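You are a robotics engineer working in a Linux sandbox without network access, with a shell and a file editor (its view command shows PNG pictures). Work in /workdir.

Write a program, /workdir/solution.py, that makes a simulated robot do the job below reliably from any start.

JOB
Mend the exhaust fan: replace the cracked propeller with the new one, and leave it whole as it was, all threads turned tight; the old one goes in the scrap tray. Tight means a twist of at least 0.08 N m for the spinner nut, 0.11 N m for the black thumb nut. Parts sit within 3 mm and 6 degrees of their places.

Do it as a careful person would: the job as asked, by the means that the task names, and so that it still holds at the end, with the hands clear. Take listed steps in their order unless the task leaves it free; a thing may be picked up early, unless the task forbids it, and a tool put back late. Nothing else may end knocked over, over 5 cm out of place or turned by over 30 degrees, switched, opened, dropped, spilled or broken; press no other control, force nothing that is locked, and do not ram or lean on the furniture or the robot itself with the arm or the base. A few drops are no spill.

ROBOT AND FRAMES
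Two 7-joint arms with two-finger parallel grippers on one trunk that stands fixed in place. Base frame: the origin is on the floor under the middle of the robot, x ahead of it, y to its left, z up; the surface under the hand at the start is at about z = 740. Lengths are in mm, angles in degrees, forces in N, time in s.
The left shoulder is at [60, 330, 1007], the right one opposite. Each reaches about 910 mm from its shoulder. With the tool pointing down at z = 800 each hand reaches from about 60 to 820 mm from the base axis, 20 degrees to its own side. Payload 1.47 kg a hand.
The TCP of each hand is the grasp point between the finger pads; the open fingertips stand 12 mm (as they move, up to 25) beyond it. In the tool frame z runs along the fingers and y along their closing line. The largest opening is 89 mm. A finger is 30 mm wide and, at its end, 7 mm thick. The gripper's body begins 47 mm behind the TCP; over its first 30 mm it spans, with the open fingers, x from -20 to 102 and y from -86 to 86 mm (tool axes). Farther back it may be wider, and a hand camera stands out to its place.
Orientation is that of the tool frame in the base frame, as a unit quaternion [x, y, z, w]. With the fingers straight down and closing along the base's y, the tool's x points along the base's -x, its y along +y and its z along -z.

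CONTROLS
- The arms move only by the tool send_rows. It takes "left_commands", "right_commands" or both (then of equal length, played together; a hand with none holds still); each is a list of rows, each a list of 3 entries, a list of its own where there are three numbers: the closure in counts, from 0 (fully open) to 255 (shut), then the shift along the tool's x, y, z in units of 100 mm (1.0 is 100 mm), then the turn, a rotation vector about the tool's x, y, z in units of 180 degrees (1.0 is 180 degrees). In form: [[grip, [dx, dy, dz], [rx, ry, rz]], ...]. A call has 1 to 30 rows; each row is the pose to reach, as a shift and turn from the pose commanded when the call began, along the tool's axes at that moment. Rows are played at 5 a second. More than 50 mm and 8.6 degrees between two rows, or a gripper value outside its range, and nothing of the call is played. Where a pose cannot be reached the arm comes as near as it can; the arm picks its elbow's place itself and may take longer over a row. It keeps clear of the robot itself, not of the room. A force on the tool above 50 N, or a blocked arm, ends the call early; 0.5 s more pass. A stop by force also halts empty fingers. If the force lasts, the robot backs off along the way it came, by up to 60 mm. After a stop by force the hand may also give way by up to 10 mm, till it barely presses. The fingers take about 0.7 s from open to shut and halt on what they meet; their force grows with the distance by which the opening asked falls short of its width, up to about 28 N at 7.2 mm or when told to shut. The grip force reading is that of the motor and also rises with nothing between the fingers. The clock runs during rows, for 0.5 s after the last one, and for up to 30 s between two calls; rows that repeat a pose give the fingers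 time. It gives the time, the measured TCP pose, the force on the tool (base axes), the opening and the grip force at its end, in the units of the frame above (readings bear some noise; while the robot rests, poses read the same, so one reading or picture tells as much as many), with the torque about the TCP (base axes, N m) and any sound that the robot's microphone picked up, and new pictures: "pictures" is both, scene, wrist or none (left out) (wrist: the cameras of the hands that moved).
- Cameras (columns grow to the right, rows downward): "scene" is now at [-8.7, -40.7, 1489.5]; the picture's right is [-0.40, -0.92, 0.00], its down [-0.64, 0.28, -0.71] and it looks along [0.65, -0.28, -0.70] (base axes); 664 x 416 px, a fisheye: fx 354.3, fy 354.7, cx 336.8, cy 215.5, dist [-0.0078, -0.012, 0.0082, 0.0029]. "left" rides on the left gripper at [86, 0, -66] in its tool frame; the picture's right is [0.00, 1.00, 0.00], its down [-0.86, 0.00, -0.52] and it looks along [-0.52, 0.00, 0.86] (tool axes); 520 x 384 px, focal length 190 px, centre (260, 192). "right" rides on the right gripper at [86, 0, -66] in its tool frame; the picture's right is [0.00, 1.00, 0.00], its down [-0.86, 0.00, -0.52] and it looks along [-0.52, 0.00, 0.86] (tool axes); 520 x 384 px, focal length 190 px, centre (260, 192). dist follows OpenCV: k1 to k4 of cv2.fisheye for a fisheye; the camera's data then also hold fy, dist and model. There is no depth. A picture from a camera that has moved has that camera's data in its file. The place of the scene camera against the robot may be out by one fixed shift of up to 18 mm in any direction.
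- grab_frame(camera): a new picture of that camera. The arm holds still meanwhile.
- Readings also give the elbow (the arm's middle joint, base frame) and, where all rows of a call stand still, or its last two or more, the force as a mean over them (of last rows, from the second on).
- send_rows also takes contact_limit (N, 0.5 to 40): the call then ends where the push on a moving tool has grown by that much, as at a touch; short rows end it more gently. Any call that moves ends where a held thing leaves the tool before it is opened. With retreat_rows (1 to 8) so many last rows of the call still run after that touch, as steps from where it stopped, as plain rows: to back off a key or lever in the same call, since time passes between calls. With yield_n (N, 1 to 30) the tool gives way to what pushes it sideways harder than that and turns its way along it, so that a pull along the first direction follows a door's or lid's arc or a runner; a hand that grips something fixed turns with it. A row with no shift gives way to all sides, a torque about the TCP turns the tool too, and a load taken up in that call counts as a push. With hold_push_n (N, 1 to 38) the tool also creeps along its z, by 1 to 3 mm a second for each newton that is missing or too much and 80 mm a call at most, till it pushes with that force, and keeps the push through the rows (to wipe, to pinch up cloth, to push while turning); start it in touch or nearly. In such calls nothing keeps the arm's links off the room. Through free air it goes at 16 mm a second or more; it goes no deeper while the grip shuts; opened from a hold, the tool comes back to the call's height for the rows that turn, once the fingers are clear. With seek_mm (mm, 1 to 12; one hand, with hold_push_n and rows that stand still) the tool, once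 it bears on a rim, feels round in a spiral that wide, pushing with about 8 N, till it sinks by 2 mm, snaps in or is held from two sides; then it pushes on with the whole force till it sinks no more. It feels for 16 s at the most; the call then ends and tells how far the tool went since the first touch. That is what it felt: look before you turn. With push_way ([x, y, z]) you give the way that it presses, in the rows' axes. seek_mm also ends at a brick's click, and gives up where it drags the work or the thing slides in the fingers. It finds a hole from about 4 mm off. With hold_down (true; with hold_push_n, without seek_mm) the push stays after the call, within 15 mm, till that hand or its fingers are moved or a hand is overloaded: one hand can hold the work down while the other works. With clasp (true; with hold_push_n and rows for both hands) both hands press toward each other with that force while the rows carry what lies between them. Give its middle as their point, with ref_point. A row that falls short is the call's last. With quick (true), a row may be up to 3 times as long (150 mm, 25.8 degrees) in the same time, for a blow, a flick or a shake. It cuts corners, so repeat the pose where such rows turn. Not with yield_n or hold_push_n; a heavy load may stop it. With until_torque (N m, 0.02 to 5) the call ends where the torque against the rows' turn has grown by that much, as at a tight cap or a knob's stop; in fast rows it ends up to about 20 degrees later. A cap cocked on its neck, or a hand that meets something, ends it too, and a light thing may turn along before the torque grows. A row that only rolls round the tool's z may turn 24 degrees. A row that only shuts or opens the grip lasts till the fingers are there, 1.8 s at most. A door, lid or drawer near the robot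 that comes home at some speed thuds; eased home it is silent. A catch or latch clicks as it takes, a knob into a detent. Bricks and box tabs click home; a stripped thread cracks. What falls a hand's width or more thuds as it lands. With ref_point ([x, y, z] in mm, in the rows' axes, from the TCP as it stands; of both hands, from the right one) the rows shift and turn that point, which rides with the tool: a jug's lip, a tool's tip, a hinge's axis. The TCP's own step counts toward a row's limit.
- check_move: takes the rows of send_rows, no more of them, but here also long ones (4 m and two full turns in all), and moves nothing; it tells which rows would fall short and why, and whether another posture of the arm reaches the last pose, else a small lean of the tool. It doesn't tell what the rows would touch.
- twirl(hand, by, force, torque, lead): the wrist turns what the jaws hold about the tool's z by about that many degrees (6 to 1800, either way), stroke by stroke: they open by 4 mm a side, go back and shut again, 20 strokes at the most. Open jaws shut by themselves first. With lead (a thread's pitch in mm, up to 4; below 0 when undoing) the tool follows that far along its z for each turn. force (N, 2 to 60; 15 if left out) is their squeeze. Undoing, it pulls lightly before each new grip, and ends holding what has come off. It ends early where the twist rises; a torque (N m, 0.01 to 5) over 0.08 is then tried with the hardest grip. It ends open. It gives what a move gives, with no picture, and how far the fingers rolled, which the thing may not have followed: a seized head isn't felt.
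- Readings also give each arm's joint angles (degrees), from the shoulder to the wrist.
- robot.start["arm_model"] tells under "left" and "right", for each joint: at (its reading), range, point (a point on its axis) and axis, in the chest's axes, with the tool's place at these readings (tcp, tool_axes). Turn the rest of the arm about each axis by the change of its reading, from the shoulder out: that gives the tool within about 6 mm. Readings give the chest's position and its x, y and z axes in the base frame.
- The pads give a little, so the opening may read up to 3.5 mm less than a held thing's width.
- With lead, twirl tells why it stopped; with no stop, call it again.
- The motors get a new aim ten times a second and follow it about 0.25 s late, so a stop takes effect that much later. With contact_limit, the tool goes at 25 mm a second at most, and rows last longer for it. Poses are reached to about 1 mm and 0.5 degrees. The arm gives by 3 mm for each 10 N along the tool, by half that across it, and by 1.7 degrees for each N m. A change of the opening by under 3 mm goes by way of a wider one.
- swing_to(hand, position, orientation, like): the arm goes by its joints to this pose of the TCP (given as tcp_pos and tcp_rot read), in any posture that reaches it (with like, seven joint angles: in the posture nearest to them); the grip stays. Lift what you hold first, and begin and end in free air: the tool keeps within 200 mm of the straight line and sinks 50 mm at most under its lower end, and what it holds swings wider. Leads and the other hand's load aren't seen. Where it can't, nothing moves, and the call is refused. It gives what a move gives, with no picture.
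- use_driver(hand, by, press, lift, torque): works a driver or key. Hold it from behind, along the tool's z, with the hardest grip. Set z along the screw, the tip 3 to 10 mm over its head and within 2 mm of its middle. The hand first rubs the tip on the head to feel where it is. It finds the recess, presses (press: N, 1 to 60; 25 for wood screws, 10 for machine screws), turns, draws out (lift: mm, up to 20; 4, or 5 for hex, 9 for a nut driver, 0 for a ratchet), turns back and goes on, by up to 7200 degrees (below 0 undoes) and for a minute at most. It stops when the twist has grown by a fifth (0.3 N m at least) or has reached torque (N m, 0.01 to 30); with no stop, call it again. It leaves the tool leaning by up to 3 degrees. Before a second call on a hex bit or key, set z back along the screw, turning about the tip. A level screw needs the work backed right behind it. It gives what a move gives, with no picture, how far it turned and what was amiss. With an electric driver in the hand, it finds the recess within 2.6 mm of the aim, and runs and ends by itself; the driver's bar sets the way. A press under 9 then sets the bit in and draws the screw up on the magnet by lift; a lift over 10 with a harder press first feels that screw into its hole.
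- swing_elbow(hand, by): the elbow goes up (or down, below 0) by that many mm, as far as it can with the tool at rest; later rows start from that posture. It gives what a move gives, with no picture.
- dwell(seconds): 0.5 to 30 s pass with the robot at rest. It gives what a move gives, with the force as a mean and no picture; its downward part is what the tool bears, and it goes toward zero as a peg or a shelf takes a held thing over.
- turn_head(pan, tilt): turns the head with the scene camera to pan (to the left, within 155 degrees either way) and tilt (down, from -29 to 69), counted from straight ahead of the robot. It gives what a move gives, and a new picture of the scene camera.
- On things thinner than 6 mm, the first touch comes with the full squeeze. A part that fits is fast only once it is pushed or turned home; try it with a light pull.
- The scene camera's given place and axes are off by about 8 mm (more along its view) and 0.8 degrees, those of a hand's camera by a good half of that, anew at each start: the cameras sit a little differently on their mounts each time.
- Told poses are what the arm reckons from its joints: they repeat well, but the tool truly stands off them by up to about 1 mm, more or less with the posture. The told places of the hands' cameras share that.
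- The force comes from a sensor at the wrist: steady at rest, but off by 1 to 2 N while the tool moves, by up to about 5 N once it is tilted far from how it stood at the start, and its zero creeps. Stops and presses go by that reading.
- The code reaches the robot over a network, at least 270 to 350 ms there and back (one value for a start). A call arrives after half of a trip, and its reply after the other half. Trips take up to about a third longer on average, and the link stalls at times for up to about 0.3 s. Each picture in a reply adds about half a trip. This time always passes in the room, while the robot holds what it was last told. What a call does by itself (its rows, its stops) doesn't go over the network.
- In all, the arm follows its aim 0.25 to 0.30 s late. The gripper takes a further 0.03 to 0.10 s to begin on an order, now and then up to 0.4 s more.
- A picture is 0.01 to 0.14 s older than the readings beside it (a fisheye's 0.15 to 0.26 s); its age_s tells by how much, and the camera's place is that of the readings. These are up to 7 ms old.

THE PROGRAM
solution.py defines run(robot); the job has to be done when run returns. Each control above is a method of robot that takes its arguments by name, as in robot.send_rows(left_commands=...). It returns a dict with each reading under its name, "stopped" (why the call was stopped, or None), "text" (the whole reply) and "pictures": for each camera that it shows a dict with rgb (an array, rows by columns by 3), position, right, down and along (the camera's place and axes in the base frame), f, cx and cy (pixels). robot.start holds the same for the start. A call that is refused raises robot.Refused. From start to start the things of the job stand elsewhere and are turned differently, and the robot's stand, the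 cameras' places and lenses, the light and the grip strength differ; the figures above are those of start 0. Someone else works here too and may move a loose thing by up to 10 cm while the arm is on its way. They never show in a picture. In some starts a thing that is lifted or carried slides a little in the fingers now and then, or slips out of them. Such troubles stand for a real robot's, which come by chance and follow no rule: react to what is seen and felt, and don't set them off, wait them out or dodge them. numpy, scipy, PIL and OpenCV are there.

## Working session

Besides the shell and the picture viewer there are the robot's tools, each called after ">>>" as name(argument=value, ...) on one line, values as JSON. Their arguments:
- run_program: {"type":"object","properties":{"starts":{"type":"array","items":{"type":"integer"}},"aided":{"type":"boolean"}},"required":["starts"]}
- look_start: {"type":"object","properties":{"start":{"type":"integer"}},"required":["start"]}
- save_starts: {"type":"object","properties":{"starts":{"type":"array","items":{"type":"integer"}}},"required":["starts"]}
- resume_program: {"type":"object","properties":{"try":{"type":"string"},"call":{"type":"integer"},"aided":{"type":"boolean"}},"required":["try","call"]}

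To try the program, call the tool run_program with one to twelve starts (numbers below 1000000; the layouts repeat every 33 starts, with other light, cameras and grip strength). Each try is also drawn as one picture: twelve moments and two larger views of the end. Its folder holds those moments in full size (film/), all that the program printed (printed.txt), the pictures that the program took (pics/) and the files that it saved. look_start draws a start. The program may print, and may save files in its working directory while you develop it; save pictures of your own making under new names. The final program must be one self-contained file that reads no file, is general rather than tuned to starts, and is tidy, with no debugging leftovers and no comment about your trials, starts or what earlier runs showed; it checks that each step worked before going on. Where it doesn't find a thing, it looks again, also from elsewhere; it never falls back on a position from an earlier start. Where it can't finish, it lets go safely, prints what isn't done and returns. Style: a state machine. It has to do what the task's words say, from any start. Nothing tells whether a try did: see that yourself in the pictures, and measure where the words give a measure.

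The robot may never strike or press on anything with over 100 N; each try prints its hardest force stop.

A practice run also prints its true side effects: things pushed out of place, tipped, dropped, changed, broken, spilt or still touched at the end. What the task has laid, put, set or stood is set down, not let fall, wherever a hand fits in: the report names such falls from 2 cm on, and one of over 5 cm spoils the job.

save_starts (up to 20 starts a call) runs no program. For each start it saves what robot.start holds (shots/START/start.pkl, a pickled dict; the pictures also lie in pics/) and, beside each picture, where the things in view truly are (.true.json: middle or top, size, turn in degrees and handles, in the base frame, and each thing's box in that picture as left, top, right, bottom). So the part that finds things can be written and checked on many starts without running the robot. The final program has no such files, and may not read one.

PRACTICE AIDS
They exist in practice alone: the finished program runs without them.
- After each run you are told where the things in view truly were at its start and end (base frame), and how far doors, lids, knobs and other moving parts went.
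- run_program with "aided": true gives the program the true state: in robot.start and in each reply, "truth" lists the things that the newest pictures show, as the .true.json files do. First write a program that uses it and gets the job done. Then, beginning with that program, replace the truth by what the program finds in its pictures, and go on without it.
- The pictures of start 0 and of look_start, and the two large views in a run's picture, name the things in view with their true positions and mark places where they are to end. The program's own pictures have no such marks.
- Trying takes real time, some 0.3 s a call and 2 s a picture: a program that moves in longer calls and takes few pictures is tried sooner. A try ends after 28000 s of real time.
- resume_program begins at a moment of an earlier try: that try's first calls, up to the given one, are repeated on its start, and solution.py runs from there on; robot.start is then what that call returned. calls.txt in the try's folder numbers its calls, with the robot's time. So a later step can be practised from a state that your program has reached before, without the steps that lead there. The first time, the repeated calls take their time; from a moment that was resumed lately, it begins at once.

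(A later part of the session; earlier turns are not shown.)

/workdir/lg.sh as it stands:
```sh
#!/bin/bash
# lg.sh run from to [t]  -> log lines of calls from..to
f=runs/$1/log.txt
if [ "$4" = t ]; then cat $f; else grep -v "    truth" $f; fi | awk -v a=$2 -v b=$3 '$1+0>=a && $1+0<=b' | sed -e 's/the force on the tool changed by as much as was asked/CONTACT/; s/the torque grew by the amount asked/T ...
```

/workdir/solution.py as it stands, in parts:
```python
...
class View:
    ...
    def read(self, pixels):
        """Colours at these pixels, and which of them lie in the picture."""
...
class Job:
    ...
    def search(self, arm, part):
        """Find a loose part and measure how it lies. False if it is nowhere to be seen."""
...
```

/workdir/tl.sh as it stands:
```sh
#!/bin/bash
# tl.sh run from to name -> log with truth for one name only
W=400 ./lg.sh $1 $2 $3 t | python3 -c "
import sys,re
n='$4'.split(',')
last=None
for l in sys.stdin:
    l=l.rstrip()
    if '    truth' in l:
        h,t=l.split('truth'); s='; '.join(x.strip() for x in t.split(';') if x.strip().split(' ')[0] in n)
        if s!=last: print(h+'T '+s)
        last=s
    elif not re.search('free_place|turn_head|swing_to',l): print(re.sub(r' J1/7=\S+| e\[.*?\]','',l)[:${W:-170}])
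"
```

```bash
cd /workdir && W=190 ./tl.sh 026_start126 203 210 guard 2>&1 | head -40; W=190 ./tl.sh 026_start128 203 211 guard 2>&1 | head -40
```

```text
 203  657.2   move l n3 <[389.7 158.2 791.9] 224.4 0> F[-0.4 -0.1 0.1] Tz-0.000 w44.4
 204  660.3   feel l n11 <[389.2 158.8 760.8] 224.4 0> F[0.0 0.2 0.0] Tz-0.000 w44.4
 205  662.5   set_grip l n3 <[389.2 158.8 760.9] 224.4 0> F[-0.5 -0.1 0.5] Tz0.020 w34.0
 206  664.4   move l n5 <[388.9 159.0 786.0] 224.4 0> F[0.0 -0.2 -1.0] Tz-0.010 w34.0
 206  664.4 OFFER left f
 207  668.8     T guard 649 91 848 y-88.0
 207  668.8   look l n18 <[649.0 90.4 855.9] 224.4 0> F[-0.4 0.1 -0.5] Tz-0.000 w34.0
 207  668.8     find_fan(([648.5 90.0 802.0] 134.42)) -> ([649.79 90.37 802.00] 134.46)
 207  668.8     fit_part[check_hold](guard, [649.0 90.4 834.9]) -> [2.50 2.00]
 207  668.8     fit_tabs([649.0 90.4 834.9]) -> ([648.77 92.74 834.90] 136.81)
 207  668.8 TROUBLE offer Trouble('the guard has shifted in the fingers')
 207  668.8 RECOVER
 208  670.5   move l n3 <[648.8 90.5 866.3] 224.4 0> F[-0.1 0.0 -0.5] Tz-0.010 w34.0
 209  671.9     T guard 649 91 858 y-88.0
 209  671.9 SET_DOWN left [389.8 160.4 740.0] Place.TABLE
 210  676.3   move l n17 <[389.0 159.8 791.3] 224.4 0> F[-0.1 0.3 -0.6] Tz-0.000 w34.0
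 203  653.5   move l n3 <[343.9 160.2 792.7] 225.3 0> F[-0.6 0.2 -0.3] Tz0.000 w44.8
 204  656.6   feel l n11 <[344.3 159.7 761.2] 225.3 0> F[-0.7 0.2 -0.1] Tz0.010 w44.8
 205  658.8   set_grip l n3 <[344.3 159.6 761.4] 225.3 0> F[-0.5 0.1 0.7] Tz0.010 w34.0
 206  660.7   move l n5 <[343.8 160.0 785.9] 225.3 0> F[-0.6 0.2 -1.1] Tz0.000 w34.0
 206  660.7 OFFER left f
 207  665.2     T guard 599 40 848 y-91.0
 207  665.2   look l n18 <[598.4 40.5 856.6] 225.3 0> F[-0.5 0.1 -0.9] Tz0.010 w34.0
 207  665.2     find_fan(([598.3 40.7 802.0] 135.16)) -> ([597.65 41.66 802.00] 134.48)
 207  665.2     fit_part[check_hold](guard, [598.4 40.5 835.6]) -> [3.00 2.50]
 207  665.2     fit_tabs([598.4 40.5 835.6]) -> ([598.58 43.70 835.60] 133.98)
 207  665.2 TROUBLE offer Trouble('the guard has shifted in the fingers')
 207  665.2 RECOVER
 208  667.0   move l n3 <[598.2 40.9 866.3] 225.3 0> F[-0.8 0.4 -1.3] Tz0.010 w34.0
 209  668.4     T guard 598 41 857 y-91.0
 209  668.4 SET_DOWN left [347.7 161.7 740.0] Place.TABLE
 210  671.8   move l n17 <[397.6 137.7 866.6] 225.3 0> F[-2.1 0.6 -0.8] Tz0.010 w0.0 ['row 13: the held thing left the tool']
 210  671.8 TROUBLE set_down Trouble('the guard has left the fingers')
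 210  671.8 RECOVER
 211  673.8   set_grip l n3 <[399.9 137.1 867.4] 225.3 0> F[-0.6 0.2 -0.2] Tz-0.000 w30.7
 211  673.8 RETRIEVE guard
 211  673.8 SEARCH left guard
 211  673.8 MEASURE left guard [460.3 107.4 740.0] ()
```

```bash
cd /workdir && sed -n 900,1330p solution.py
```

```text
    def manages(self, poses):
        """Whether the robot's own check finds these poses, one after the other, in reach."""
        return "fall short" not in self.robot.check_move(**self.rows([(self.grip, pose) for pose in poses]))["text"]

    def viewpoint(self, point, distance, yaw=None, leans=(0.0, 12.0, 24.0), slant=14.0, side=0.0):
        """A pose from which the camera sees the point at this distance, clear of the fingers.

        The line of sight is off the fingers' direction by slant toward them and by side to their side.
        """
        yaw = self.facing(point) if yaw is None else yaw
        sight = np.array([-math.tan(math.radians(slant)), math.tan(math.radians(side)), 1.0])
        sight *= distance / np.linalg.norm(sight)
        for lean in leans if abs(yaw - self.facing(point)) < 60 else leans[:1]:
            pose = Pose(point, yaw, lean)
            pose = replace(pose, tip=point + pose.tool()[1].apply(pose.grip_point - self.eye - sight))
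            if self.reaches(pose):
                return pose
        inward = unit(bearing(self.shoulder - pose.tip))
        steps = (pose.shifted(back * inward) for back in range(5, 300, 5))
        return next((nearer for nearer in steps if self.reaches(nearer)), pose)

    # ---- moves

    def rows(self, steps):
        origin, back = self.aim[0], self.aim[1].inv()
        tools = [(grip, *pose.tool()) for grip, pose in steps]
        return {self.name + "_commands": [[grip, (back.apply(position - origin) / 100).tolist(), ((back * rotation).as_rotvec() / math.pi).tolist()]
                                          for grip, position, rotation in tools]}

    def play(self, steps, may_fall_short=False, **options):
        """Play (grip, pose) steps as rows. True if a touch or a twist that was asked for ended them."""
        while len(steps) > 30:
            if self.play(steps[:24], may_fall_short, **{key: options[key] for key in options if key != "pictures"}):
                return True
            steps = steps[24:]
        start, was_empty, self.parked = self.pose, self.opening < 3, False
        self.take_readings(self.robot.send_rows(**self.rows(steps), **options))
        self.grip, goal = steps[-1]
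        stopped, text = self.reply["stopped"] or "", self.reply["text"]
        if was_empty and "left the tool" in stopped:    # a drop that the opening has already told of
            self.start_afresh(start)
            return self.play(steps, may_fall_short, **options)
        short = "out of reach" in text and np.linalg.norm(self.position - goal.tool()[0]) > 2
        if "on the row's line" in text:
            way = goal.tip - start.tip
            self.pose = start.toward(goal, (self.measured(goal).tip - start.tip) @ way / (way @ way + 1e-9))
            self.aim = self.pose.tool()
        elif stopped or short or "hold_push_n" in options:
            self.start_afresh(start.toward(goal, 0.5))
        else:
            self.pose, self.aim = goal, goal.tool()
        if self.hold and (self.opening < self.hold.part.kind.least_opening or "left the tool" in stopped):
            part, self.hold = self.hold.part, None
            passed = self.pose.toward(start, min(1, 70 / (apart(start.tip, self.pose.tip) + 1)))
            part.place, part.spot = Place.LOST, Spot(at(passed.tip, TABLE_Z), part.spot.yaw)
            raise Trouble(f"the {part.kind.name} has left the fingers")
        expected = options.keys() & {"contact_limit", "until_torque", "hold_push_n"} and "its limit" not in stopped
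        if (stopped and not expected) or (short and not may_fall_short):
            self.cramped = short
            raise Trouble(f"the {self.name} hand did not get there: {stopped or 'out of reach'}")
        return bool(stopped)

    def path(self, poses, step=35.0):
        """Steps through the poses, short enough for one row each."""
        steps, last = [], self.pose
        for pose in poses:
            turn = math.hypot(pose.yaw - last.yaw, pose.lean - last.lean)
            count = max(1, math.ceil(np.linalg.norm(pose.tip - last.tip) / step - 1e-6), math.ceil(turn / 8.0 - 1e-6))
            steps += [(self.grip, last.toward(pose, i / count)) for i in range(1, count + 1)]
            last = pose
        return steps

    def move(self, *poses, step=35.0, may_fall_short=False):
        steps = self.path([self.pose, *poses], step)
        self.play(steps + steps[-1:], may_fall_short)

    def look(self, *poses):
        """Move through the poses, come to rest and take a picture."""
        steps = self.path([self.pose, *poses])
        self.play(steps + steps[-1:] * 2, may_fall_short=True, pictures="wrist")
        position, rotation = self.aim
        drift = Rotation.from_rotvec(0.3 * (rotation.inv() * self.rotation).as_rotvec())
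        self.aim = position + 0.5 * (self.position - position), rotation * drift
        view = View(self.reply["pictures"][self.name], self.position + self.rotation.apply(self.eye),
                    self.rotation.apply(self.eye_axes), self.grey)
        return view if self.mount_error is None else view.remount(self.mount_error)

    def feel(self, z, creep=8.0, limit=3.0, line=UP):
        """Go down or up along line to this height, creeping over the last stretch. True if something stops the hand."""
        start, goal = self.pose, self.pose.at_height(z, line)
        way = np.linalg.norm(goal.tip - start.tip)
        fast = max(way - creep, 0.0)
        marks = np.concatenate([np.linspace(0, fast, math.ceil(fast / 4.5) + 1)[1:],
                                np.linspace(fast, way, math.ceil((way - fast) / 1.3) + 1)[1:], [way]])
        return self.play([(self.grip, start.toward(goal, mark / max(way, 1e-6))) for mark in marks], contact_limit=limit)

    def seek(self):
        """Press down lightly and feel round for the hole. A search that runs out keeps its push, which a touch takes off."""
        if not self.play([(self.grip, self.pose)] * 3, hold_push_n=5, seek_mm=4, push_way=self.aim[1].inv().apply(-UP).tolist()):
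            self.feel(self.pose.tip[2] - 8, limit=2)

    def set_grip(self, grip):
        self.play([(self.grip, self.pose), (grip, self.pose), (grip, self.pose)])

    def turning(self, goal, grip, rate=None):
        """Steps that set the grip and then turn the hand about the upright through its fingertips."""
        start = self.pose
        count = max(1, math.ceil(abs(goal.yaw - start.yaw) / (rate or (8.4 if start.lean else 23.9)) - 1e-6))
        first = [(self.grip, start)] + [(grip, start)] * (grip != self.grip)
        return first + [(grip, start.toward(goal, i / count)) for i in range(1, count + 1)]

    def turn_freely(self, yaw, grip):
        """Set the grip and swing the hand round to this yaw."""
        rate, options = (22.5, {"quick": True}) if self.pose.lean else (None, {})
        steps = self.turning(self.pose.turned_to(yaw), grip, rate)
        self.play(steps + steps[-1:], **options)

    def tugs(self, steps, free_force):
        """After the steps, pull up a little. True if what the fingers grip holds them down."""
        pose = steps[-1][1]
        self.play(steps + [(SHUT, pose.raised(2))] + [(SHUT, pose.raised(4))] * 2)
        self.pose = pose
        return self.force[2] < free_force - 2.3

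    def park(self):
        """Rise and swing out of the way, into a posture with room at every joint."""
        if self.parked:
            return
        tip = np.array([380.0, 400.0 * self.side, 975.0])
        pose = Pose(tip, self.facing(tip))
        if self.pose.tip[2] < 930:
            risen = self.pose.at_height(max(self.pose.tip[2], 855))
            self.move(risen, risen.toward(pose, 0.4).at_height(935), may_fall_short=True)
        position, rotation = pose.tool()
        self.take_readings(self.robot.swing_to(hand=self.name, position=position.tolist(), orientation=rotation.as_quat().tolist(),
                                               like=[-10, -20, 0, 120, 0, 70, 0]))
        self.start_afresh(pose)
        if self.reply["stopped"]:
            raise Trouble(f"the {self.name} hand did not get clear: {self.reply['stopped']}")
        self.aim, self.pose, self.parked, self.cramped = (position, rotation), pose, True, False


# ---------------------------------------------------------------- the job

OVER_FAN, OVER_TABLE = 845.0, 785.0    # least heights of a carried part's foot
THREAD_TURN = 2300.0                   # about how far a nut turns between tight and free
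WORK_AREA = np.array([550.0, 0.0, TABLE_Z])
MOST_SETBACKS = 10                     # in any one state


class State(Enum):
    SURVEY = "find the fan"
    NUTS_OFF = "undo the thumb nuts"
    GUARD_OFF = "lift the guard off"
    SPINNER_OFF = "undo the spinner nut"
    SCRAP = "put the cracked propeller in the scrap tray"
    PROPELLER_ON = "fit the new propeller"
    SPINNER_ON = "tighten the spinner nut"
    GUARD_ON = "put the guard back"
    NUTS_ON = "tighten the thumb nuts"
    INSPECT = "check the mended fan"
    DONE = "done"
    RECOVER = "put things in order after a setback"
    ABANDON = "give up"


class Job:
    """What is known about the table, and one method for each state."""

    def __init__(self, robot):
        self.robot = robot
        self.arms = self.left, self.right = Arm(robot, "left"), Arm(robot, "right")
        self.fan = self.tray = self.blades = self.overview = None
        self.scene_shift = np.zeros(3)
        self.nuts = [Part(NUT, 0), Part(NUT, 1)]
        self.guard, self.spinner, self.old, self.new = Part(GUARD), Part(SPINNER), Part(OLD), Part(NEW, place=Place.TABLE)
        self.parts = [*self.nuts, self.guard, self.spinner, self.old, self.new]
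        self.task, self.setbacks, self.failed_grips = State.SURVEY, Counter(), []

    # ---- getting about

    def seat(self, part):
        """The part's foot point when it is on the fan."""
        return at(self.fan.point if part.stud is None else studs(self.fan)[part.stud], part.kind.seat)

    def bystanders(self, part):
        """The other parts that stand at a known place, each with its foot point."""
        return [(other, self.seat(other) if other.place is Place.FAN else other.spot.point) for other in self.parts
                if other is not part and (other.place is Place.FAN or other.place is not Place.HAND and other.spot)]

    def nearest_arm(self, *points):
        return min(self.arms, key=lambda arm: max(apart(arm.shoulder, point) for point in points))

    def arm_for(self, *points):
        """The arm that is best placed for these points, made ready."""
        return self.ready(self.nearest_arm(*points))

    def ready(self, arm):
        """Clear the other arm away and see that this one's camera is calibrated."""
        (self.right if arm is self.left else self.left).park()
        if arm.mount_error is None:
            self.calibrate(arm)
        return arm

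    def room(self, part, points):
        """How far the points keep clear of everything but this part; below 0 they come too near."""
        solids = fan_solids(self.fan, points) + (tray_solids(self.tray, points) if self.tray else [])
        for other, foot in self.bystanders(part):
            solids += part_solids(other.kind, foot, points)
        z = points[..., 2] - 1
        return min(z.min() - TABLE_Z, *(np.maximum(beside - 4, z - top).min() for beside, top in solids))

    def route(self, arm, goal):
        """Poses that take the hand, and what it holds, to goal without touching the fan."""
        start = arm.pose
        span, hang = (arm.hold.part.kind.span, arm.hold.hang) if arm.hold else (35.0, 4.0)
        turn = math.hypot(goal.yaw - start.yaw, goal.lean - start.lean)
        way = apart(start.tip, goal.tip)
        if way < 5 and turn < 3:
            return [goal]
        count = max(math.ceil(way / 26), math.ceil(turn / 8))
        poses = [start.toward(goal, i / count) for i in range(count + 1)]
        floors = np.array([hang + (OVER_FAN if off_plate(self.fan, pose.tip) < span + 30 else OVER_TABLE) for pose in poses])
        index = np.arange(count + 1)
        floors = (floors - 20 * abs(index[:, None] - index)).max(axis=1)
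        poses = [pose.at_height(max(pose.tip[2], floor)) for pose, floor in zip(poses, floors)]
        return poses + [goal] * bool(poses[-1].tip[2] > goal.tip[2])

    def look_from(self, arm, goal):
        return arm.look(*self.route(arm, goal))

    def look_at(self, arm, point, distance, **options):
        """A picture of the point from about this far, with the fingers and what they hold kept above the fan."""
        while True:
            pose = arm.viewpoint(point, distance, **options)
            if pose.tip[2] > (OVER_TABLE if off_plate(self.fan, pose.tip) > 110 else OVER_FAN) + (arm.hold.hang + 20 if arm.hold else 4):
                return self.look_from(arm, pose)
            distance += 10

    def peek(self, arm, point, distance, way, tilt):
        """A picture of the point, taken from the side with this bearing and so far off the upright."""
        yaw = arm.facing(point) + np.clip(wrap(way + 180 - arm.facing(point)), -110, 110)
        x, y, z = turned(tilted(tilt, way), -yaw)
        return self.look_at(arm, point, distance, yaw=yaw, leans=(0.0,), slant=bearing((z, -x)), side=bearing((z, -y)))

    def scene(self, pan=-8, tilt=52):
        view = View(self.robot.turn_head(pan=pan, tilt=tilt)["pictures"]["scene"])
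        view.position = view.position + self.scene_shift
        return view

    # ---- finding things

    def calibrate(self, arm):
        """Measure the fan and the mounting of the arm's camera from three sides."""
        views = []
        for turn, distance, lean in ((-100, 230, 0.0), (0, 215, 20.0), (100, 200, 0.0)):
            yaw = arm.facing(self.fan.point) + turn * arm.side
            views.append(self.look_at(arm, self.fan.point, distance, yaw=yaw, leans=(lean,)))
            self.follow_fan(spot_fan(views[-1], self.fan.point, 140))
        result = calibrate(views, self.fan)
        if result is None:
            raise Trouble("the views of the fan do not agree")
        arm.mount_error, self.fan = result
        return views

    def follow_fan(self, rough):
        if rough is None:
            raise Trouble("the fan is not where it was seen")
        self.fan = Spot(rough.point, self.fan.yaw + wrap(rough.yaw - self.fan.yaw, 90))

    def hover(self, arm, pose_over_fan):
        """Go to the pose that pose_over_fan() gives and measure the fan from there; follow it if it has moved."""
        for _ in range(4):
            view = self.look_from(arm, pose_over_fan())
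            found = find_fan(view, self.fan)
            if found is None:
                wide = self.look_at(arm, self.fan.point, 270)
                self.follow_fan(find_fan(wide, self.fan) or spot_fan(self.scene(), self.fan.point, 300))
                continue
            moved, self.fan = apart(found.point, self.fan.point), found
            if moved < 10:
                return view
        raise Trouble("the fan cannot be measured")

    def view_fan(self, arm):
        """A picture of the whole fan, with a stud to either side; after a setback, from another distance."""
        distance = 230 + 20 * (self.setbacks[self.task] % 3)
        return self.hover(arm, lambda: arm.viewpoint(self.fan.point, distance, arm.nearest_yaw(self.fan.point, self.fan.yaw - 90, 180)))

    def sightings(self, arm, last, spot_in):
        """Rough places to look at: where a thing was, then wherever spot_in(view, guess, radius) sees it."""
        if last is not None:
            yield last
            facing = arm.facing(last)
            for yaw in (facing, facing - 90, facing + 90):
                yield spot_in(self.look_at(arm, at(last, TABLE_Z), 290, yaw=yaw, slant=18), last, 190)
            for way in sorted(self.fan.yaw + np.array([45, 135, 225, 315]), key=lambda way: unit(way) @ (self.fan.point - last))[:3]:
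                point = at(self.fan.point + 100 * unit(way), TABLE_Z)
                yield spot_in(self.peek(arm, point, 250, way, 42), point, 130)
        arm.park()
        for pan, tilt in ((-8, 52), (-30, 55), (15, 62)):
            yield spot_in(self.scene(pan, tilt), WORK_AREA, 480)
        for ahead, sideways in ((-240, 180), (-240, 0), (-240, -180), (-40, 220 * arm.side), (80, 220 * arm.side)):
            point = at(self.fan.point + [ahead, sideways, 0], TABLE_Z)
            yield spot_in(self.look_at(arm, point, 290, slant=18), point, 190)

    def close_views(self, arm, part, guess):
        """Pictures of a part near guess from one side after another; near the fan, first past its plate."""
        kind, distance = part.kind, 180 + 0.5 * part.kind.span
        if kind.pitch and off_plate(self.fan, guess) < 25:
            outward = bearing(guess - self.fan.point)
            for turn, tilt in ((130, 20), (230, 20)) if self.in_duct(guess) else ((-30, 35), (30, 35), (0, 42)):
                yield self.peek(arm, guess, distance, outward + turn, tilt)
        yaw = arm.nearest_yaw(guess, part.spot.yaw - 90, 180) if kind is GUARD else arm.facing(guess)
        for side, slant in ((16, 12), (-16, 12), (0, 30)):
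            yield self.look_at(arm, guess, distance, yaw=yaw, slant=slant, side=side)
        yield self.look_at(arm, guess, distance, yaw=arm.nearest_yaw(guess, yaw + 90, 180))

    def in_duct(self, point):
        return apart(point, self.fan.point) < DUCT_RADIUS and point[2] < PLATE_Z - 10

    def measure(self, arm, part, guess, twins):
        """Look at a part near guess till two views agree on its place; or None."""
        views, found = [], None
        for view in self.close_views(arm, part, guess):
            found = first_of(find_part([other, view], part.kind, guess, radius, twins) for radius in (40, 150) for other in views) or found
            if found and found.yaw is not None:
                break
            views.append(view)
        return found

    def search(self, arm, part):
        """Find a loose part and measure how it lies. False if it is nowhere to be seen."""
        kind, last = part.kind, part.spot
        twins = [foot for other, foot in self.bystanders(part) if other.kind is kind and other.place is not Place.LOST]

        def spot_in(view, near, radius):
            return first_of(spot_part(view, kind, at(near, z), radius, twins) for z in (TABLE_Z, PLATE_Z + 8))

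        for guess in self.sightings(arm, last and last.point, spot_in):
            for _ in range(2):
                if guess is None:
                    break
                spot = self.measure(arm, part, guess, twins)
                if spot and apart(spot.point, guess) < 45:
                    part.spot = self.settle(part, spot)
                    return True
                guess = spot and spot.point
        return False

    def settle(self, part, spot):
        """A measured spot, with what pictures cannot tell taken from what is known of the part."""
        kind, last = part.kind, part.spot
        mark = spot.point + kind.mark * spot.axis
        if kind is GUARD:
            spot = replace(spot, yaw=last.yaw if spot.yaw is None else last.yaw + wrap(spot.yaw - last.yaw, 180))
        if kind is NUT and spot.axis @ last.axis < -0.5:
            return Spot(spot.point + kind.height * spot.axis, spot.yaw, -spot.axis)
        if not kind.pitch and apart(mark, self.fan.point) < 3 and abs(mark[2] - kind.seat - kind.mark) < (12 if kind.bladed else 5):
            return Spot(self.seat(part), spot.yaw)
        return spot

    def locate_tray(self, arm):
        def spot_in(view, near, radius):
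            spot = spot_tray(view, near, radius, 0.3)
            return spot and spot.point

        for guess in self.sightings(arm, self.tray and self.tray.point, spot_in):
            found = guess is not None and find_tray(self.look_at(arm, guess, 250), guess, 130)
            if found:
                self.tray = found
                return
        raise Trouble("the scrap tray is nowhere to be seen")

    def parking_place(self, arm):
        """A bare spot in front of the fan for the held part, if possible leaving room for a guard that is still on."""
        views, hold = [self.scene(), self.overview], arm.hold
        taken = [(foot, other.kind.span + 20) for other, foot in self.bystanders(hold.part) if other.place is not Place.FAN]
        taken += [(self.tray.point, 1.42 * TRAY_HALF)] if self.tray else []

        def choose(hand, span, lean, avoid):
            def usable(points, nearest):
                distance = apart(points, hand.shoulder)
                ahead = (points[..., 0] > max(250, self.fan.point[0] - 370)) & (points[..., 1] * hand.side > -170)
                return ahead & (distance > nearest + 4.5 * np.clip(lean, 0, 32)) & (distance < 630 + 3 * min(lean, 0))

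            wish = self.fan.point + [-260, 70 * hand.side, 0]
            return first_of(free_place(views, self.fan, wish, span, avoid, lambda points: usable(points, nearest)) for nearest in (330, 250))

        kept = choose(self.nearest_arm(self.fan.point), GUARD.span, 0, taken) if self.guard.place is Place.FAN else None
        lists = [taken + [(kept, GUARD.span + 20)]] * (kept is not None) + [taken]
        point = first_of(choose(arm, max(hold.part.kind.span, 22, 0.7 * hold.lean), hold.lean, avoid) for avoid in lists)
        if point is None:
            raise Trouble(f"there is no room on the table for the {hold.part.kind.name}")
        return point

    # ---- handling parts

    @staticmethod
    def gripping(kind, foot, pose):
        """The pose, turned like the given one, in which the fingers hold a part that stands on foot."""
        return replace(pose, tip=foot + (kind.grasp + finger_dip(pose.lean)) * UP)

    def grasp(self, arm, kind, foot, pose):
        """Straddle the part that stands on foot, coming down from above, and shut the fingers."""
        goal = self.gripping(kind, foot, pose)
        arm.move(goal.at_height(arm.pose.tip[2]))
        if arm.feel(goal.tip[2], creep=4) and arm.pose.tip[2] > goal.tip[2] + 4:
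            raise Trouble(f"the fingers met something over the {kind.name}")
        arm.set_grip(SHUT)
        self.check_grip(arm, kind)

    @staticmethod
    def check_grip(arm, kind):
        if abs(arm.opening - kind.width) > 3:
            raise Trouble(f"the fingers do not have the {kind.name}")

    @staticmethod
    def take(arm, part, spot):
        """Count the part that stands at spot as held."""
        arm.hold = Hold(part, arm.pose.tip[2] - spot.point[2], spot.yaw - arm.pose.yaw, arm.pose.lean)
        part.place, part.spot = Place.HAND, spot

    @staticmethod
    def leave(arm, place):
        """Count the held part as standing where it is."""
        hold, arm.hold = arm.hold, None
        hold.part.spot = Spot(arm.pose.tip - hold.hang * UP, arm.pose.yaw + hold.twist, tilted(-hold.tilt, arm.pose.yaw))
        hold.part.place = Place.LOST if hold.tilt else place
```

```bash
cd /workdir && sed -n 1330,1620p solution.py
```

```text
    def let_go(self, arm, place):
        """Open the fingers, raise them clear of the part and look at it."""
        kind = arm.hold.part.kind
        self.leave(arm, place)
        arm.set_grip(kind.open_grip)
        return arm.look(arm.pose.raised(10), arm.pose.raised(45))

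    def pick(self, arm, part, lean=0.0, yaws_for=None):
        """Pick a loose part up, with at least this lean. yaws_for(spot) lists the yaws that will do, the best first."""
        kind = part.kind
        for _ in range(3):
            if not self.search(arm, part):
                raise Trouble(f"the {kind.name} is nowhere to be seen")
            foot = part.spot.point
            if not part.spot.upright or foot[2] > TABLE_Z + 1 or off_plate(self.fan, foot) < 28:
                part.place = Place.LOST
                raise Trouble(f"the {kind.name} does not stand on the open table")
            lean = max(lean, arm.lean_for([foot + 50 * UP]))
            yaws = yaws_for(part.spot) if yaws_for else [arm.facing(foot) + turn for turn in sorted(range(-105, 106, 15), key=abs)]
            poses = [self.gripping(kind, foot, Pose(foot, yaw, lean)) for yaw in yaws]
            pose = min(poses, key=lambda pose: (not arm.reaches(pose), max(0, -self.room(part, pose.hull(kind.width + 11)))))
            arm.grip = kind.open_grip
            again = fit_part(self.look_from(arm, pose.at_height(foot[2] + kind.height + 22)), kind, foot)
            if again is not None and apart(again, foot) < 4:
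                part.spot.point = (foot + again) / 2
                self.grasp(arm, kind, part.spot.point, pose)
                self.take(arm, part, part.spot)
                self.draw_out(arm)
                return
        raise Trouble(f"the {kind.name} does not stay put")

    def overhung(self, kind, foot):
        """How far a part that stands beside the fan reaches in under its plate, with a margin."""
        beside = off_plate(self.fan, foot)
        return max(kind.span + 8 - beside, 0) if beside > 0 and foot[2] < TABLE_Z + 10 else 0

    def draw_out(self, arm):
        """Lift the held part a little off the table, and draw it sideways out from under the fan's plate."""
        part, raised = arm.hold.part, arm.pose.raised(25)
        away = bearing(part.spot.point - self.fan.point)
        outward = unit(away - wrap(away - self.fan.yaw - 45, 90))
        arm.move(arm.pose.raised(6), raised, raised.shifted(self.overhung(part.kind, part.spot.point) * outward))

    def set_down(self, arm, point, place):
        """Carry the held part to point, lower it till it stands, let go and see that it is there."""
        part, hang = arm.hold.part, arm.hold.hang
        kind, facing = part.kind, arm.facing(point)
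        yaw = np.clip(arm.pose.yaw, facing - 110, facing + 110) if kind is GUARD else facing
        arm.move(*self.route(arm, Pose(point + (hang + 30) * UP, yaw, arm.hold.lean)))
        level = point[2] + hang
        askew = kind.span * (0.2 * (place is not Place.TRAY) + min(abs(math.radians(arm.hold.tilt)), 1))
        if not arm.feel(level - 14, creep=22) or arm.pose.tip[2] > level + 9 + askew:
            raise Trouble(f"the {kind.name} did not come to stand")
        standing = fit_part(self.let_go(arm, place), kind, point, 12)
        if part.place is not Place.LOST:
            if standing is None:
                part.place = Place.LOST
                raise Trouble(f"the {kind.name} is not where it was set down")
            part.spot.point = standing

    def put_aside(self, arm, place=Place.TABLE):
        """Put the held part out of the way: the cracked propeller in the tray, any other on the table."""
        if arm.hold.part is self.old:
            self.discard(arm)
        else:
            self.set_down(arm, self.parking_place(arm), place)

    def discard(self, arm):
        """Set the held propeller down in the tray, wherever that is now, and see that it lies there."""
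        over = Pose(at(self.tray.point, OVER_TABLE + 20 + arm.hold.hang), arm.facing(self.tray.point), arm.hold.lean)
        found = fit_tray(self.look_from(arm, over), self.tray)
        if found:
            self.tray = found
        else:
            self.locate_tray(arm)
        self.set_down(arm, self.tray.point, Place.TRAY)
        self.locate_tray(self.arm_for(self.tray.point))
        if apart(self.old.spot.point, self.tray.point) > 30:
            self.old.place = Place.LOST
            raise Trouble("the cracked propeller does not show in the tray")

    def lift_off(self, arm, part, spot):
        """Draw the gripped part off its stud or shaft. False if it is still fast."""
        self.take(arm, part, spot)
        gripped = arm.pose
        if not arm.feel(part.kind.entry + arm.hold.hang + 8, creep=0, limit=4):
            return True
        self.leave(arm, Place.FAN)
        arm.move(gripped, step=5)
        return False

    def take_off(self, arm, part, lean, yaw_for):
        """Lift a part that merely sits on the fan."""
        def over():
            return Pose(at(self.fan.point, max(OVER_FAN + 5, part.kind.seat + part.kind.height + 30)), yaw_for(), lean)

        arm.grip = part.kind.open_grip
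        self.hover(arm, over)
        part.place, part.spot = Place.LOST, Spot(self.seat(part), self.fan.yaw)    # till the fingers have it
        self.grasp(arm, part.kind, part.spot.point, over())
        if not self.lift_off(arm, part, part.spot):
            raise Trouble(f"the {part.kind.name} is still fast")

    def offer(self, arm, yaw_for, turn=0.0):
        """Bring the held part down over its stud or shaft, turned on by so much, and feel for it if need be.

        Gives the upward force that the hand reads while it hangs free.
        """
        part, lean = arm.hold.part, arm.hold.lean
        kind, level = part.kind, part.kind.entry + arm.hold.hang
        entered = level - 1.8

        def over():
            return Pose(at(self.seat(part), level + 22), yaw_for(), lean)

        for _ in range(3):
            self.check_hold(arm, self.hover(arm, over))
            ready = over().turned_to(over().yaw + turn)
            arm.move(ready, ready.raised(-14))
            free_force = arm.force[2]
            touched = arm.feel(level - 8, creep=13)
            if kind is NUT and not touched:
                arm.hold.tilt = 180
                raise Trouble("the thumb nut slides over its stud, so it is upside down")
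            if kind.pitch and arm.pose.tip[2] > entered:
                arm.feel(level - 10, creep=13, limit=7)
            if arm.pose.tip[2] > entered:
                arm.seek()
            if arm.pose.tip[2] < entered and (touched if kind.pitch else self.push_home(arm)):
                return free_force
            arm.move(arm.pose.at_height(ready.tip[2]), step=8)
        raise Trouble(f"the {kind.name} does not go on")

    def push_home(self, arm):
        """Lower the entered part to its seat. False if it sticks on the way or comes down beside it."""
        seat = self.seat(arm.hold.part)
        level = seat[2] + arm.hold.hang
        for attempt in range(4):
            if attempt > 1:
                arm.seek()
            arm.feel(level - 5, creep=10)
            if arm.pose.tip[2] < level + 2.5:
                return apart(arm.pose.tip, seat) < 5
        return False

    @staticmethod
    def check_hold(arm, view):
        """See whether the part still sits in the fingers as it was taken."""
        hold, pose = arm.hold, arm.measured(arm.pose)
        part, foot = hold.part, pose.tip - hold.hang * UP
        seen = fit_part(view, part.kind, foot, 12)
        shifted = seen is not None and apart(seen, foot) > 3
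        if part.kind is GUARD:
            tabs = fit_tabs(view, foot)
            shifted = shifted or not tabs or apart(tabs.point, foot) > 2.5
            hold.twist += wrap(tabs.yaw - pose.yaw - hold.twist, 180) if tabs else 0.0
        if shifted and part.shifts < 2:
            part.shifts += 1
            raise Trouble(f"the {part.kind.name} has shifted in the fingers")

    def guard_sits(self, view):
        """Whether the guard shows in the middle of the fan, its tabs not turned off the studs."""
        knob, tabs = fit_part(view, GUARD, self.seat(self.guard)), fit_tabs(view, self.fan.point)
        return knob is not None and apart(knob, self.fan.point) < 3 and not (tabs and abs(wrap(tabs.yaw - self.fan.yaw, 180)) > 2)

    # ---- threads

    def turning_lean(self, arm, part):
        """The lean with which the arm can turn this nut on its seat."""
        tip = at(self.seat(part), OVER_FAN + 5)
        return next((lean for lean in (0.0, 22.0) if arm.reaches(Pose(tip, arm.facing(tip) + half_stroke(lean), lean))), 32.0)

    def nut_foot(self, part):
        """The foot point of a nut that is more or less screwed on."""
        return self.seat(part) + UP * part.kind.pitch * np.clip(part.undone, 0, THREAD_TURN) / 360

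    def unscrew(self, arm, part):
        """From above a nut, undo it stroke by stroke and lift it off."""
        kind, facing, swing = part.kind, arm.facing(self.seat(part)), half_stroke(arm.pose.lean)
        arm.turn_freely(facing - swing, kind.open_grip)
        free_force = arm.force[2]
        self.grasp(arm, kind, self.nut_foot(part), arm.pose)
        part.tight, part.undone = False, max(part.undone, 0.0)
        hang = arm.pose.tip[2] - self.nut_foot(part)[2]
        for _ in range(math.ceil((THREAD_TURN + 900) / (2 * swing))):
            part.undone += 2 * swing
            steps = arm.turning(Pose(self.nut_foot(part) + hang * UP, facing + swing, arm.pose.lean), SHUT)
            if part.undone < THREAD_TURN - 500:
                arm.play(steps)
            elif not arm.tugs(steps, free_force) and self.lift_off(arm, part, Spot(self.nut_foot(part))):
                return
            self.check_grip(arm, kind)
            arm.turn_freely(facing - swing, kind.open_grip)
            free_force = arm.force[2]
        raise Trouble(f"the {kind.name} does not come off")

    def start_thread(self, arm, part, free_force):
        """Turn the offered nut on with a light push, till it holds against a pull."""
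        kind, sunk, swing = part.kind, arm.pose, half_stroke(arm.pose.lean)
        self.leave(arm, Place.FAN)
        part.undone = THREAD_TURN
        for press in np.linspace(0.7, 2.2, math.ceil(400 / swing)):
            goal = sunk.raised(-kind.pitch * swing / 180).turned_to(sunk.yaw - 2 * swing)
            arm.pose = sunk.raised(-press)
            if arm.tugs(arm.turning(goal.raised(-press), SHUT, None if sunk.lean else 15.0), free_force):
                arm.pose = goal
                part.undone -= 2 * swing
                return
            self.check_grip(arm, kind)
            arm.move(goal.at_height(sunk.tip[2]), step=1.5)
            arm.turn_freely(sunk.yaw, kind.open_grip)
            free_force = arm.force[2]
            arm.set_grip(SHUT)
        raise Trouble(f"the {kind.name} does not take the thread")

    def run_down(self, arm, part):
        """Screw a started nut down stroke by stroke, and tighten it when the twist comes."""
        kind, swing = part.kind, half_stroke(arm.pose.lean)
        first = arm.facing(arm.pose.tip) + swing
        lowest = self.gripping(kind, self.seat(part), arm.pose).tip[2]
        snug = False
        while part.undone > -1200:
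            arm.turn_freely(first, kind.open_grip)
            if snug and self.tighten(arm, part):
                break
            start, near = arm.pose, part.undone < 800
            goal = start.at_height(max(lowest, start.tip[2] - kind.pitch * swing / 180)).turned_to(first - 2 * swing)
            steps = arm.turning(goal, SHUT, 10.0 if near and not start.lean else None)
            snug = arm.play(steps, until_torque=0.11 if near else 0.2)
            self.check_grip(arm, kind)
            part.undone -= start.yaw - arm.pose.yaw
            arm.pose = start.toward(goal, (start.yaw - arm.pose.yaw) / (start.yaw - goal.yaw))
        arm.set_grip(kind.open_grip)
        arm.move(arm.pose.raised(10), arm.pose.at_height(OVER_FAN + 8))
        if not -1200 < part.undone < 700:
            raise Trouble(f"the {kind.name} did not get tight at its seat")
        part.tight = True

    def tighten(self, arm, part):
        """Turn a nut on in short steps and read the twist at rest. True if it is well past tight, False if it runs free."""
        zero, wanted, twists = arm.twist, 1.7 * part.kind.tight, [0.0]
        arm.set_grip(SHUT)
        while len(twists) < 12 and min(twists[-2:]) < wanted:
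            by = 2.0 if twists[-1] >= wanted else 6.0
            steps = arm.turning(arm.pose.turned_to(arm.pose.yaw - by), SHUT, 3.0)
            arm.play(steps + steps[-1:])
            self.check_grip(arm, part.kind)
            part.undone -= by
            twists.append(arm.twist - zero)
            if len(twists) > 4 and max(twists[-2:]) < 0.04:
                break
        return min(twists[-2:]) > 1.3 * part.kind.tight

    def take_off_nut(self, part):
        if part.place is Place.FAN:
            arm = self.arm_for(self.seat(part))
            lean = self.turning_lean(arm, part)
            arm.grip = part.kind.open_grip
            self.hover(arm, lambda: Pose(at(self.seat(part), OVER_FAN + 5), arm.facing(self.seat(part)), lean))
            self.unscrew(arm, part)
            self.put_aside(arm)

    def put_on_nut(self, part):
        """Screw a nut on; one that was left half on is first taken off again."""
        if not part.tight:
            self.take_off_nut(part)
            arm = self.arm_for(self.seat(part), part.spot.point)
            self.pick(arm, part, self.turning_lean(arm, part))
            free_force = self.offer(arm, lambda: arm.facing(self.seat(part)), half_stroke(arm.pose.lean))
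            self.start_thread(arm, part, free_force)
            self.run_down(arm, part)

    # ---- fallen parts

    def lean_range(self, arm, part):
        """The leans with which the arm can put this part aside."""
        return arm.lean_for([at(self.tray.point, OVER_FAN + 25)]) if part is self.old else LEANS[0], LEANS[-1]

    def grips_on(self, arm, part):
        """Ways to take a part however it lies, as (cost, pose, line to come in on, the lean at which it is upright)."""
        kind, axis = part.kind, part.spot.axis
        mark, facing = part.spot.point + kind.mark * axis, arm.facing(part.spot.point)
        leans = self.lean_range(arm, part)
        first = facing if abs(axis[2]) > 0.99 else arm.nearest_yaw(mark, bearing(axis), 180)
        for yaw, lean in product(first + np.arange(-195, 196, 15), LEANS):
            middle, askew = (LEANS[0] + LEANS[-1]) / 2, abs(axis @ unit(yaw + 90)) > 0.12
            level = lean if askew else middle + wrap(lean - bearing((axis[2], axis @ unit(yaw))) - middle)
            if abs(yaw - facing) > 120 or not kind.pitch and (askew or abs(level) > 40):
                continue
            _, rotation = Pose(mark, yaw, lean).tool()
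```

```bash
cd /workdir && sed -n 1620,1880p solution.py; python3 -m pyflakes solution.py 2>&1 | head
```

```text
            _, rotation = Pose(mark, yaw, lean).tool()
            if kind.pitch:
                normal, base = UP, mark + (2 + finger_dip(lean) - (kind.mark if axis[2] else kind.width / 2)) * UP
            else:
                normal, base = axis, mark + (kind.grasp + finger_dip(level) - kind.mark) * axis + rotation.apply([(level - lean) / 4, 0, 0])
            left = 90 if askew else abs(level - np.clip(level, *leans))
            cost = max(left - 25, 0) + 0.05 * abs(level) if kind.pitch else 2 * left + 0.6 * abs(level)
            cost += 0.15 * abs(lean) + 0.04 * abs(yaw - facing)
            cost += 25 * sum(apart(tip, base) < 15 and abs(turn - yaw) + abs(slope - lean) < 25 for tip, turn, slope in self.failed_grips)
            for rise, shift, line in product((0, 2.5, 5)[:2 + bool(kind.pitch)], (0, -7, 7), [UP] + [-rotation.apply(UP)] * (lean != 0)):
                pose = Pose(base + rise * normal + shift * np.cross(unit(yaw + 90), normal), yaw, lean)
                yield cost + 2 * rise + 0.7 * abs(shift) + 8 * (line is not UP), pose, line, level

    def best_grip(self, part):
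        """The arm and the cheapest of its grips for which there is room and reach; failing that, a tight one."""
        arms = sorted(self.arms, key=lambda arm: apart(arm.shoulder, self.tray.point if part is self.old else part.spot.point))
        opening, beyond = part.kind.width + 11, set()
        for least, arm in product((0, -3), arms):
            for _, pose, line, level in sorted(self.grips_on(arm, part), key=lambda grip: grip[0]):
                path = [pose.at_height(z, line) for z in np.linspace(OVER_FAN + 7, pose.tip[2], 14)]
                key = (arm, pose.yaw, pose.lean, line is UP)
                if key in beyond or any(self.room(part, step.hull(opening)) < least for step in path[::-1]):
                    continue
                if arm.reaches(path[0]) and arm.reaches(pose) and self.ready(arm).manages(self.route(arm, path[0])[::-3][::-1] + path[3::5]):
                    return arm, pose, line, level
                beyond.add(key)
        raise Trouble(f"no hand gets at the {part.kind.name}")

    def fetch(self, part):
        """Take a fallen part as it lies, turn it as far toward the upright as the wrist goes and put it aside."""
        kind = part.kind
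        arm, pose, line, level = self.best_grip(part)
        start, lean = pose.at_height(OVER_FAN + 7, line), float(np.clip(level, *self.lean_range(arm, part)))
        arm.grip = kind.open_grip
        arm.move(*self.route(arm, start))
        arm.feel(pose.tip[2], creep=5, line=line)
        if np.linalg.norm(arm.pose.tip - pose.tip) < 4.5:
            arm.set_grip(SHUT)
        overhung = not kind.pitch and self.overhung(kind, part.spot.point)
        if arm.grip != SHUT or arm.opening < kind.least_opening or not overhung and arm.feel(start.tip[2], creep=0, limit=5, line=line):
            self.failed_grips.append((pose.tip, pose.yaw, pose.lean))
            arm.set_grip(kind.open_grip)
            arm.move(start, step=8)
            raise Trouble(f"the {kind.name} could not be lifted")
        arm.hold, part.place = Hold(part, kind.grasp + 6, part.spot.yaw - pose.yaw, lean, level - lean), Place.HAND
        if overhung:
            self.draw_out(arm)
        clear = arm.pose.at_height(OVER_FAN + arm.hold.hang)
        roomy = clear.shifted(max(430 - apart(clear.tip, arm.shoulder), 0) * unit(bearing(clear.tip - arm.shoulder)))
        arm.move(clear, roomy, replace(roomy, lean=lean), may_fall_short=True)
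        self.put_aside(arm, Place.LOST)
        arm.park()

    def stands_free(self, part):
        """Whether a part stands upright on the open table."""
        kind, foot = part.kind, part.spot.point
        if not part.spot.upright or foot[2] > TABLE_Z + 1 or off_plate(self.fan, foot) < max(kind.span, 90):
            return False
        return any(self.room(part, self.gripping(kind, foot, Pose(foot, yaw)).hull(kind.width + 11)) >= 0 for yaw in range(0, 360, 45))

    def retrieve(self, part):
        """Find a fallen part and handle it till it stands upright on the open table, or lies in the tray."""
        for _ in range(6):
            seen = self.search(self.arm_for(self.tray.point if part is self.old else part.spot.point), part)
            propeller_in_way = part is self.spinner and Place.FAN in (self.old.place, self.new.place)
            if propeller_in_way and (not seen or self.in_duct(part.spot.point)):
                self.clear_duct()
            elif not seen:
                raise Trouble(f"the {part.kind.name} is nowhere to be seen")
            elif self.stands_free(part):
                part.place = Place.TABLE
            else:
                self.fetch(part)
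            if part.place is not Place.LOST:
                return
        raise Trouble(f"the {part.kind.name} does not come upright")

    def clear_duct(self):
        """Take the propeller off its shaft, to get at what lies under it."""
        if self.old.place is Place.FAN:
            self.scrap()
        else:
            arm = self.arm_for(self.fan.point)
            self.take_off(arm, self.new, arm.lean_for([at(self.fan.point, OVER_FAN + 25)]), lambda: arm.facing(self.fan.point))
            self.put_aside(arm)

    # ---- the states

    def survey(self):
        for arm in self.arms:
            arm.park()
        for pan, tilt in ((-8, 52), (-30, 45), (15, 45)):
            view = self.scene(pan, tilt)
            rough = spot_fan(view, WORK_AREA, 420)
            if rough:
                break
        else:
            raise Trouble("the fan is nowhere to be seen")
        self.fan = rough
        views = self.calibrate(self.left)
        shift = self.fan.point - rough.point
        if np.linalg.norm(shift) < 40:
            self.scene_shift, view.position = self.scene_shift + shift, view.position + shift
        along, across = (sum(nut_share(seen, stud) for seen in views for stud in studs(Spot(self.fan.point, self.fan.yaw + turn)))
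                         for turn in (0, 90))
        if max(along, across) < 1.5:
            raise Trouble("no thumb nuts show on the fan")
        self.fan.yaw += 90 * (across > along)
        self.overview, self.tray = view, spot_tray(view, WORK_AREA, 480, 0.3)
        propeller = spot_part(view, NEW, WORK_AREA, 480)
        self.new.spot = None if propeller is None else Spot(propeller)
        return State.NUTS_OFF

    def nuts_off(self):
        for nut in self.nuts:
            self.take_off_nut(nut)
        return State.GUARD_OFF

    def guard_off(self):
        if self.guard.place is Place.FAN:
            arm = self.arm_for(self.fan.point)
            lean = arm.lean_for([at(self.fan.point, OVER_FAN + 25)], 45)
            self.take_off(arm, self.guard, lean, lambda: arm.nearest_yaw(self.fan.point, self.fan.yaw - 90, 180))
            self.put_aside(arm)
        return State.SPINNER_OFF

    def spinner_off(self):
        if self.blades is None:
            arm = self.arm_for(self.fan.point)
            view = self.hover(arm, lambda: arm.viewpoint(self.fan.point, 200, slant=8))
            self.blades = blade_yaw(view, OLD, self.seat(self.old)) - self.fan.yaw
        self.take_off_nut(self.spinner)
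        return State.SCRAP

    def scrap(self):
        if self.old.place is Place.TRAY:
            return State.PROPELLER_ON
        arm = self.arm_for(self.tray.point if self.tray else self.right.shoulder)
        self.locate_tray(arm)
        points = [self.tray.point] + [self.fan.point] * (self.old.place is Place.FAN)
        lean = arm.lean_for([at(point, OVER_FAN + 25) for point in points])
        if self.old.place is Place.FAN:
            self.take_off(arm, self.old, lean, lambda: arm.facing(self.fan.point))
        else:
            self.pick(arm, self.old, lean)
        self.discard(arm)
        return State.PROPELLER_ON

    def propeller_on(self):
        def yaw_for():
            return arm.nearest_yaw(self.fan.point, self.fan.yaw + self.blades - arm.hold.twist, 90)

        def yaws_for(spot):
            yaw = arm.nearest_yaw(spot.point, spot.yaw - self.fan.yaw - self.blades + arm.facing(self.fan.point), 90)
            return [yaw, yaw - 90, yaw + 90]

        arm = self.arm_for(self.new.spot.point if self.new.spot else self.right.shoulder)
        self.pick(arm, self.new, arm.lean_for([at(self.fan.point, OVER_FAN + 25)]), yaws_for)
        self.offer(arm, yaw_for)
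        self.let_go(arm, Place.FAN)
        return State.SPINNER_ON

    def spinner_on(self):
        self.put_on_nut(self.spinner)
        return State.GUARD_ON

    def guard_on(self):
        def yaws_for(spot):
            yaw = spot.yaw - self.fan.yaw + arm.nearest_yaw(self.fan.point, self.fan.yaw - 90, 180)
            return [arm.nearest_yaw(spot.point, yaw + flip, 360) for flip in (0, 180)]

        arm = self.arm_for(self.fan.point, self.guard.spot.point)
        self.pick(arm, self.guard, arm.lean_for([at(self.fan.point, OVER_FAN + 25)], 45), yaws_for)
        self.offer(arm, lambda: arm.nearest_yaw(self.fan.point, self.fan.yaw - arm.hold.twist, 180))
        view = self.let_go(arm, Place.FAN)
        self.fan = find_fan(view, self.fan) or self.fan
        if not self.guard_sits(view) and not self.guard_sits(self.view_fan(arm)):
            self.guard.place = Place.LOST
            raise Trouble("the guard does not sit on its studs")
        return State.NUTS_ON

    def nuts_on(self):
        for nut in self.nuts:
            self.put_on_nut(nut)
        return State.INSPECT

    def inspect(self):
        arm = self.arm_for(self.fan.point)
        view = self.view_fan(arm)
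        arm.park()
        if not self.guard_sits(view):
            raise Trouble("the guard does not show at its place")
        if min(nut_share(view, stud) for stud in studs(self.fan)) < 0.5:
            raise Trouble("a thumb nut does not show on its stud")
        if view.share(blue, self.seat(self.new) + BLADE_HEIGHT * UP + 55 * CIRCLE) < 0.05:
            raise Trouble("the new propeller does not show under the guard")
        return State.DONE

    def recover(self):
        """Empty the hands and bring back what has been dropped; then the interrupted state starts again."""
        for arm in self.arms:
            self.empty(arm)
        for part in sorted(self.parts, key=lambda part: -part.kind.span):
            if part.place is Place.LOST:
                self.retrieve(part)
        for arm in self.arms:
            arm.park()
        return State.PROPELLER_ON if self.task is State.SPINNER_ON and self.new.place is not Place.FAN else self.task

    def empty(self, arm):
        """Put a held part aside; otherwise open the fingers from whatever they may be shut on."""
        if arm.hold:
            over_fan = off_plate(self.fan, arm.pose.tip) < arm.hold.part.kind.span + 30
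            clear = arm.hold.hang + (OVER_FAN if over_fan else OVER_TABLE)
            arm.move(arm.pose.at_height(max(arm.pose.tip[2], clear)), step=15, may_fall_short=True)
            if arm.cramped:
                arm.park()
            self.put_aside(arm)
        elif not arm.parked:
            arm.set_grip(min(arm.grip, grip_for(max(arm.opening, NUT.width) + 11)))

    def abandon(self):
        """Let go safely, clear the hands away and tell what is left to do."""
        for arm in self.arms:
            for release in (self.empty, self.lower, Arm.park):
                with suppress(Trouble, self.robot.Refused):
                    release(arm)
        states = list(State)
        print("Not done:", "; ".join(state.value for state in states[states.index(self.task):states.index(State.DONE)]))
        self.task = State.ABANDON
        return State.DONE

    def lower(self, arm):
        """Set a held part down on whatever is under it."""
        if arm.hold:
            arm.feel(TABLE_Z + arm.hold.hang - 14, creep=70)
            self.let_go(arm, Place.LOST)

    def step(self, state):
        """Carry out one state and give the next."""
        if state not in (State.RECOVER, State.ABANDON):
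            self.task = state
        try:
            return getattr(self, state.name.lower())()
        except (Trouble, ValueError, self.robot.Refused) as trouble:
            print(f"Setback, trying to {state.value}: {trouble}")
            self.setbacks[self.task] += 1
            return State.RECOVER if self.setbacks[self.task] <= MOST_SETBACKS else State.ABANDON


def run(robot):
    job, state = Job(robot), State.SURVEY
    while state is not State.DONE:
        state = job.step(state)
    if job.task is State.INSPECT:
        print("The fan is mended.")
python3.13: No module named pyflakes
```

```bash
cd /workdir && cat > t42.py <<'EOF'
import ast, re, collections
src = open('solution.py').read()
tree = ast.parse(src)
names = set()
for node in ast.walk(tree):
    if isinstance(node, (ast.FunctionDef, ast.ClassDef)): names.add(node.name)
    elif isinstance(node, ast.Name) and isinstance(node.ctx, ast.Store): names.add(node.id)
    elif isinstance(node, ast.alias): names.add(node.asname or node.name)
    elif isinstance(node, ast.Attribute) and isinstance(node.ctx, ast.Store): names.add(node.attr)
    elif isinstance(node, ast.arg): names.add(node.arg)
words = collections.Counter(re.findall(r"[A-Za-z_][A-Za-z_0-9]*", src))
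print([n for n in sorted(names) if words[n] < 2])
print([l for l in src.splitlines() if re.search(r"open\(|truth|debug|trial|start \d|run \d|TODO", l)])
print(max(len(l) for l in src.splitlines()))
EOF
python3 t42.py; cp solution.py final_v2.py; rm -rf src_v6; cp -r src src_v6
```

```text
['abandon', 'guard_off', 'guard_on', 'inspect', 'nuts_off', 'nuts_on', 'propeller_on', 'recover', 'spinner_off', 'spinner_on', 'survey']
['    def misses(trial):', '        return np.concatenate([((view.project(outline(trial, view)[0]) - pixels) * across).sum(axis=1)', '        def residuals(trial):', '            miss = misses(trial)[usable] / scale', '            return np.concatenate([np.sign(miss) * np.sqrt(np.log1p(miss ** 2)), (trial - start) / spread])']
148
```

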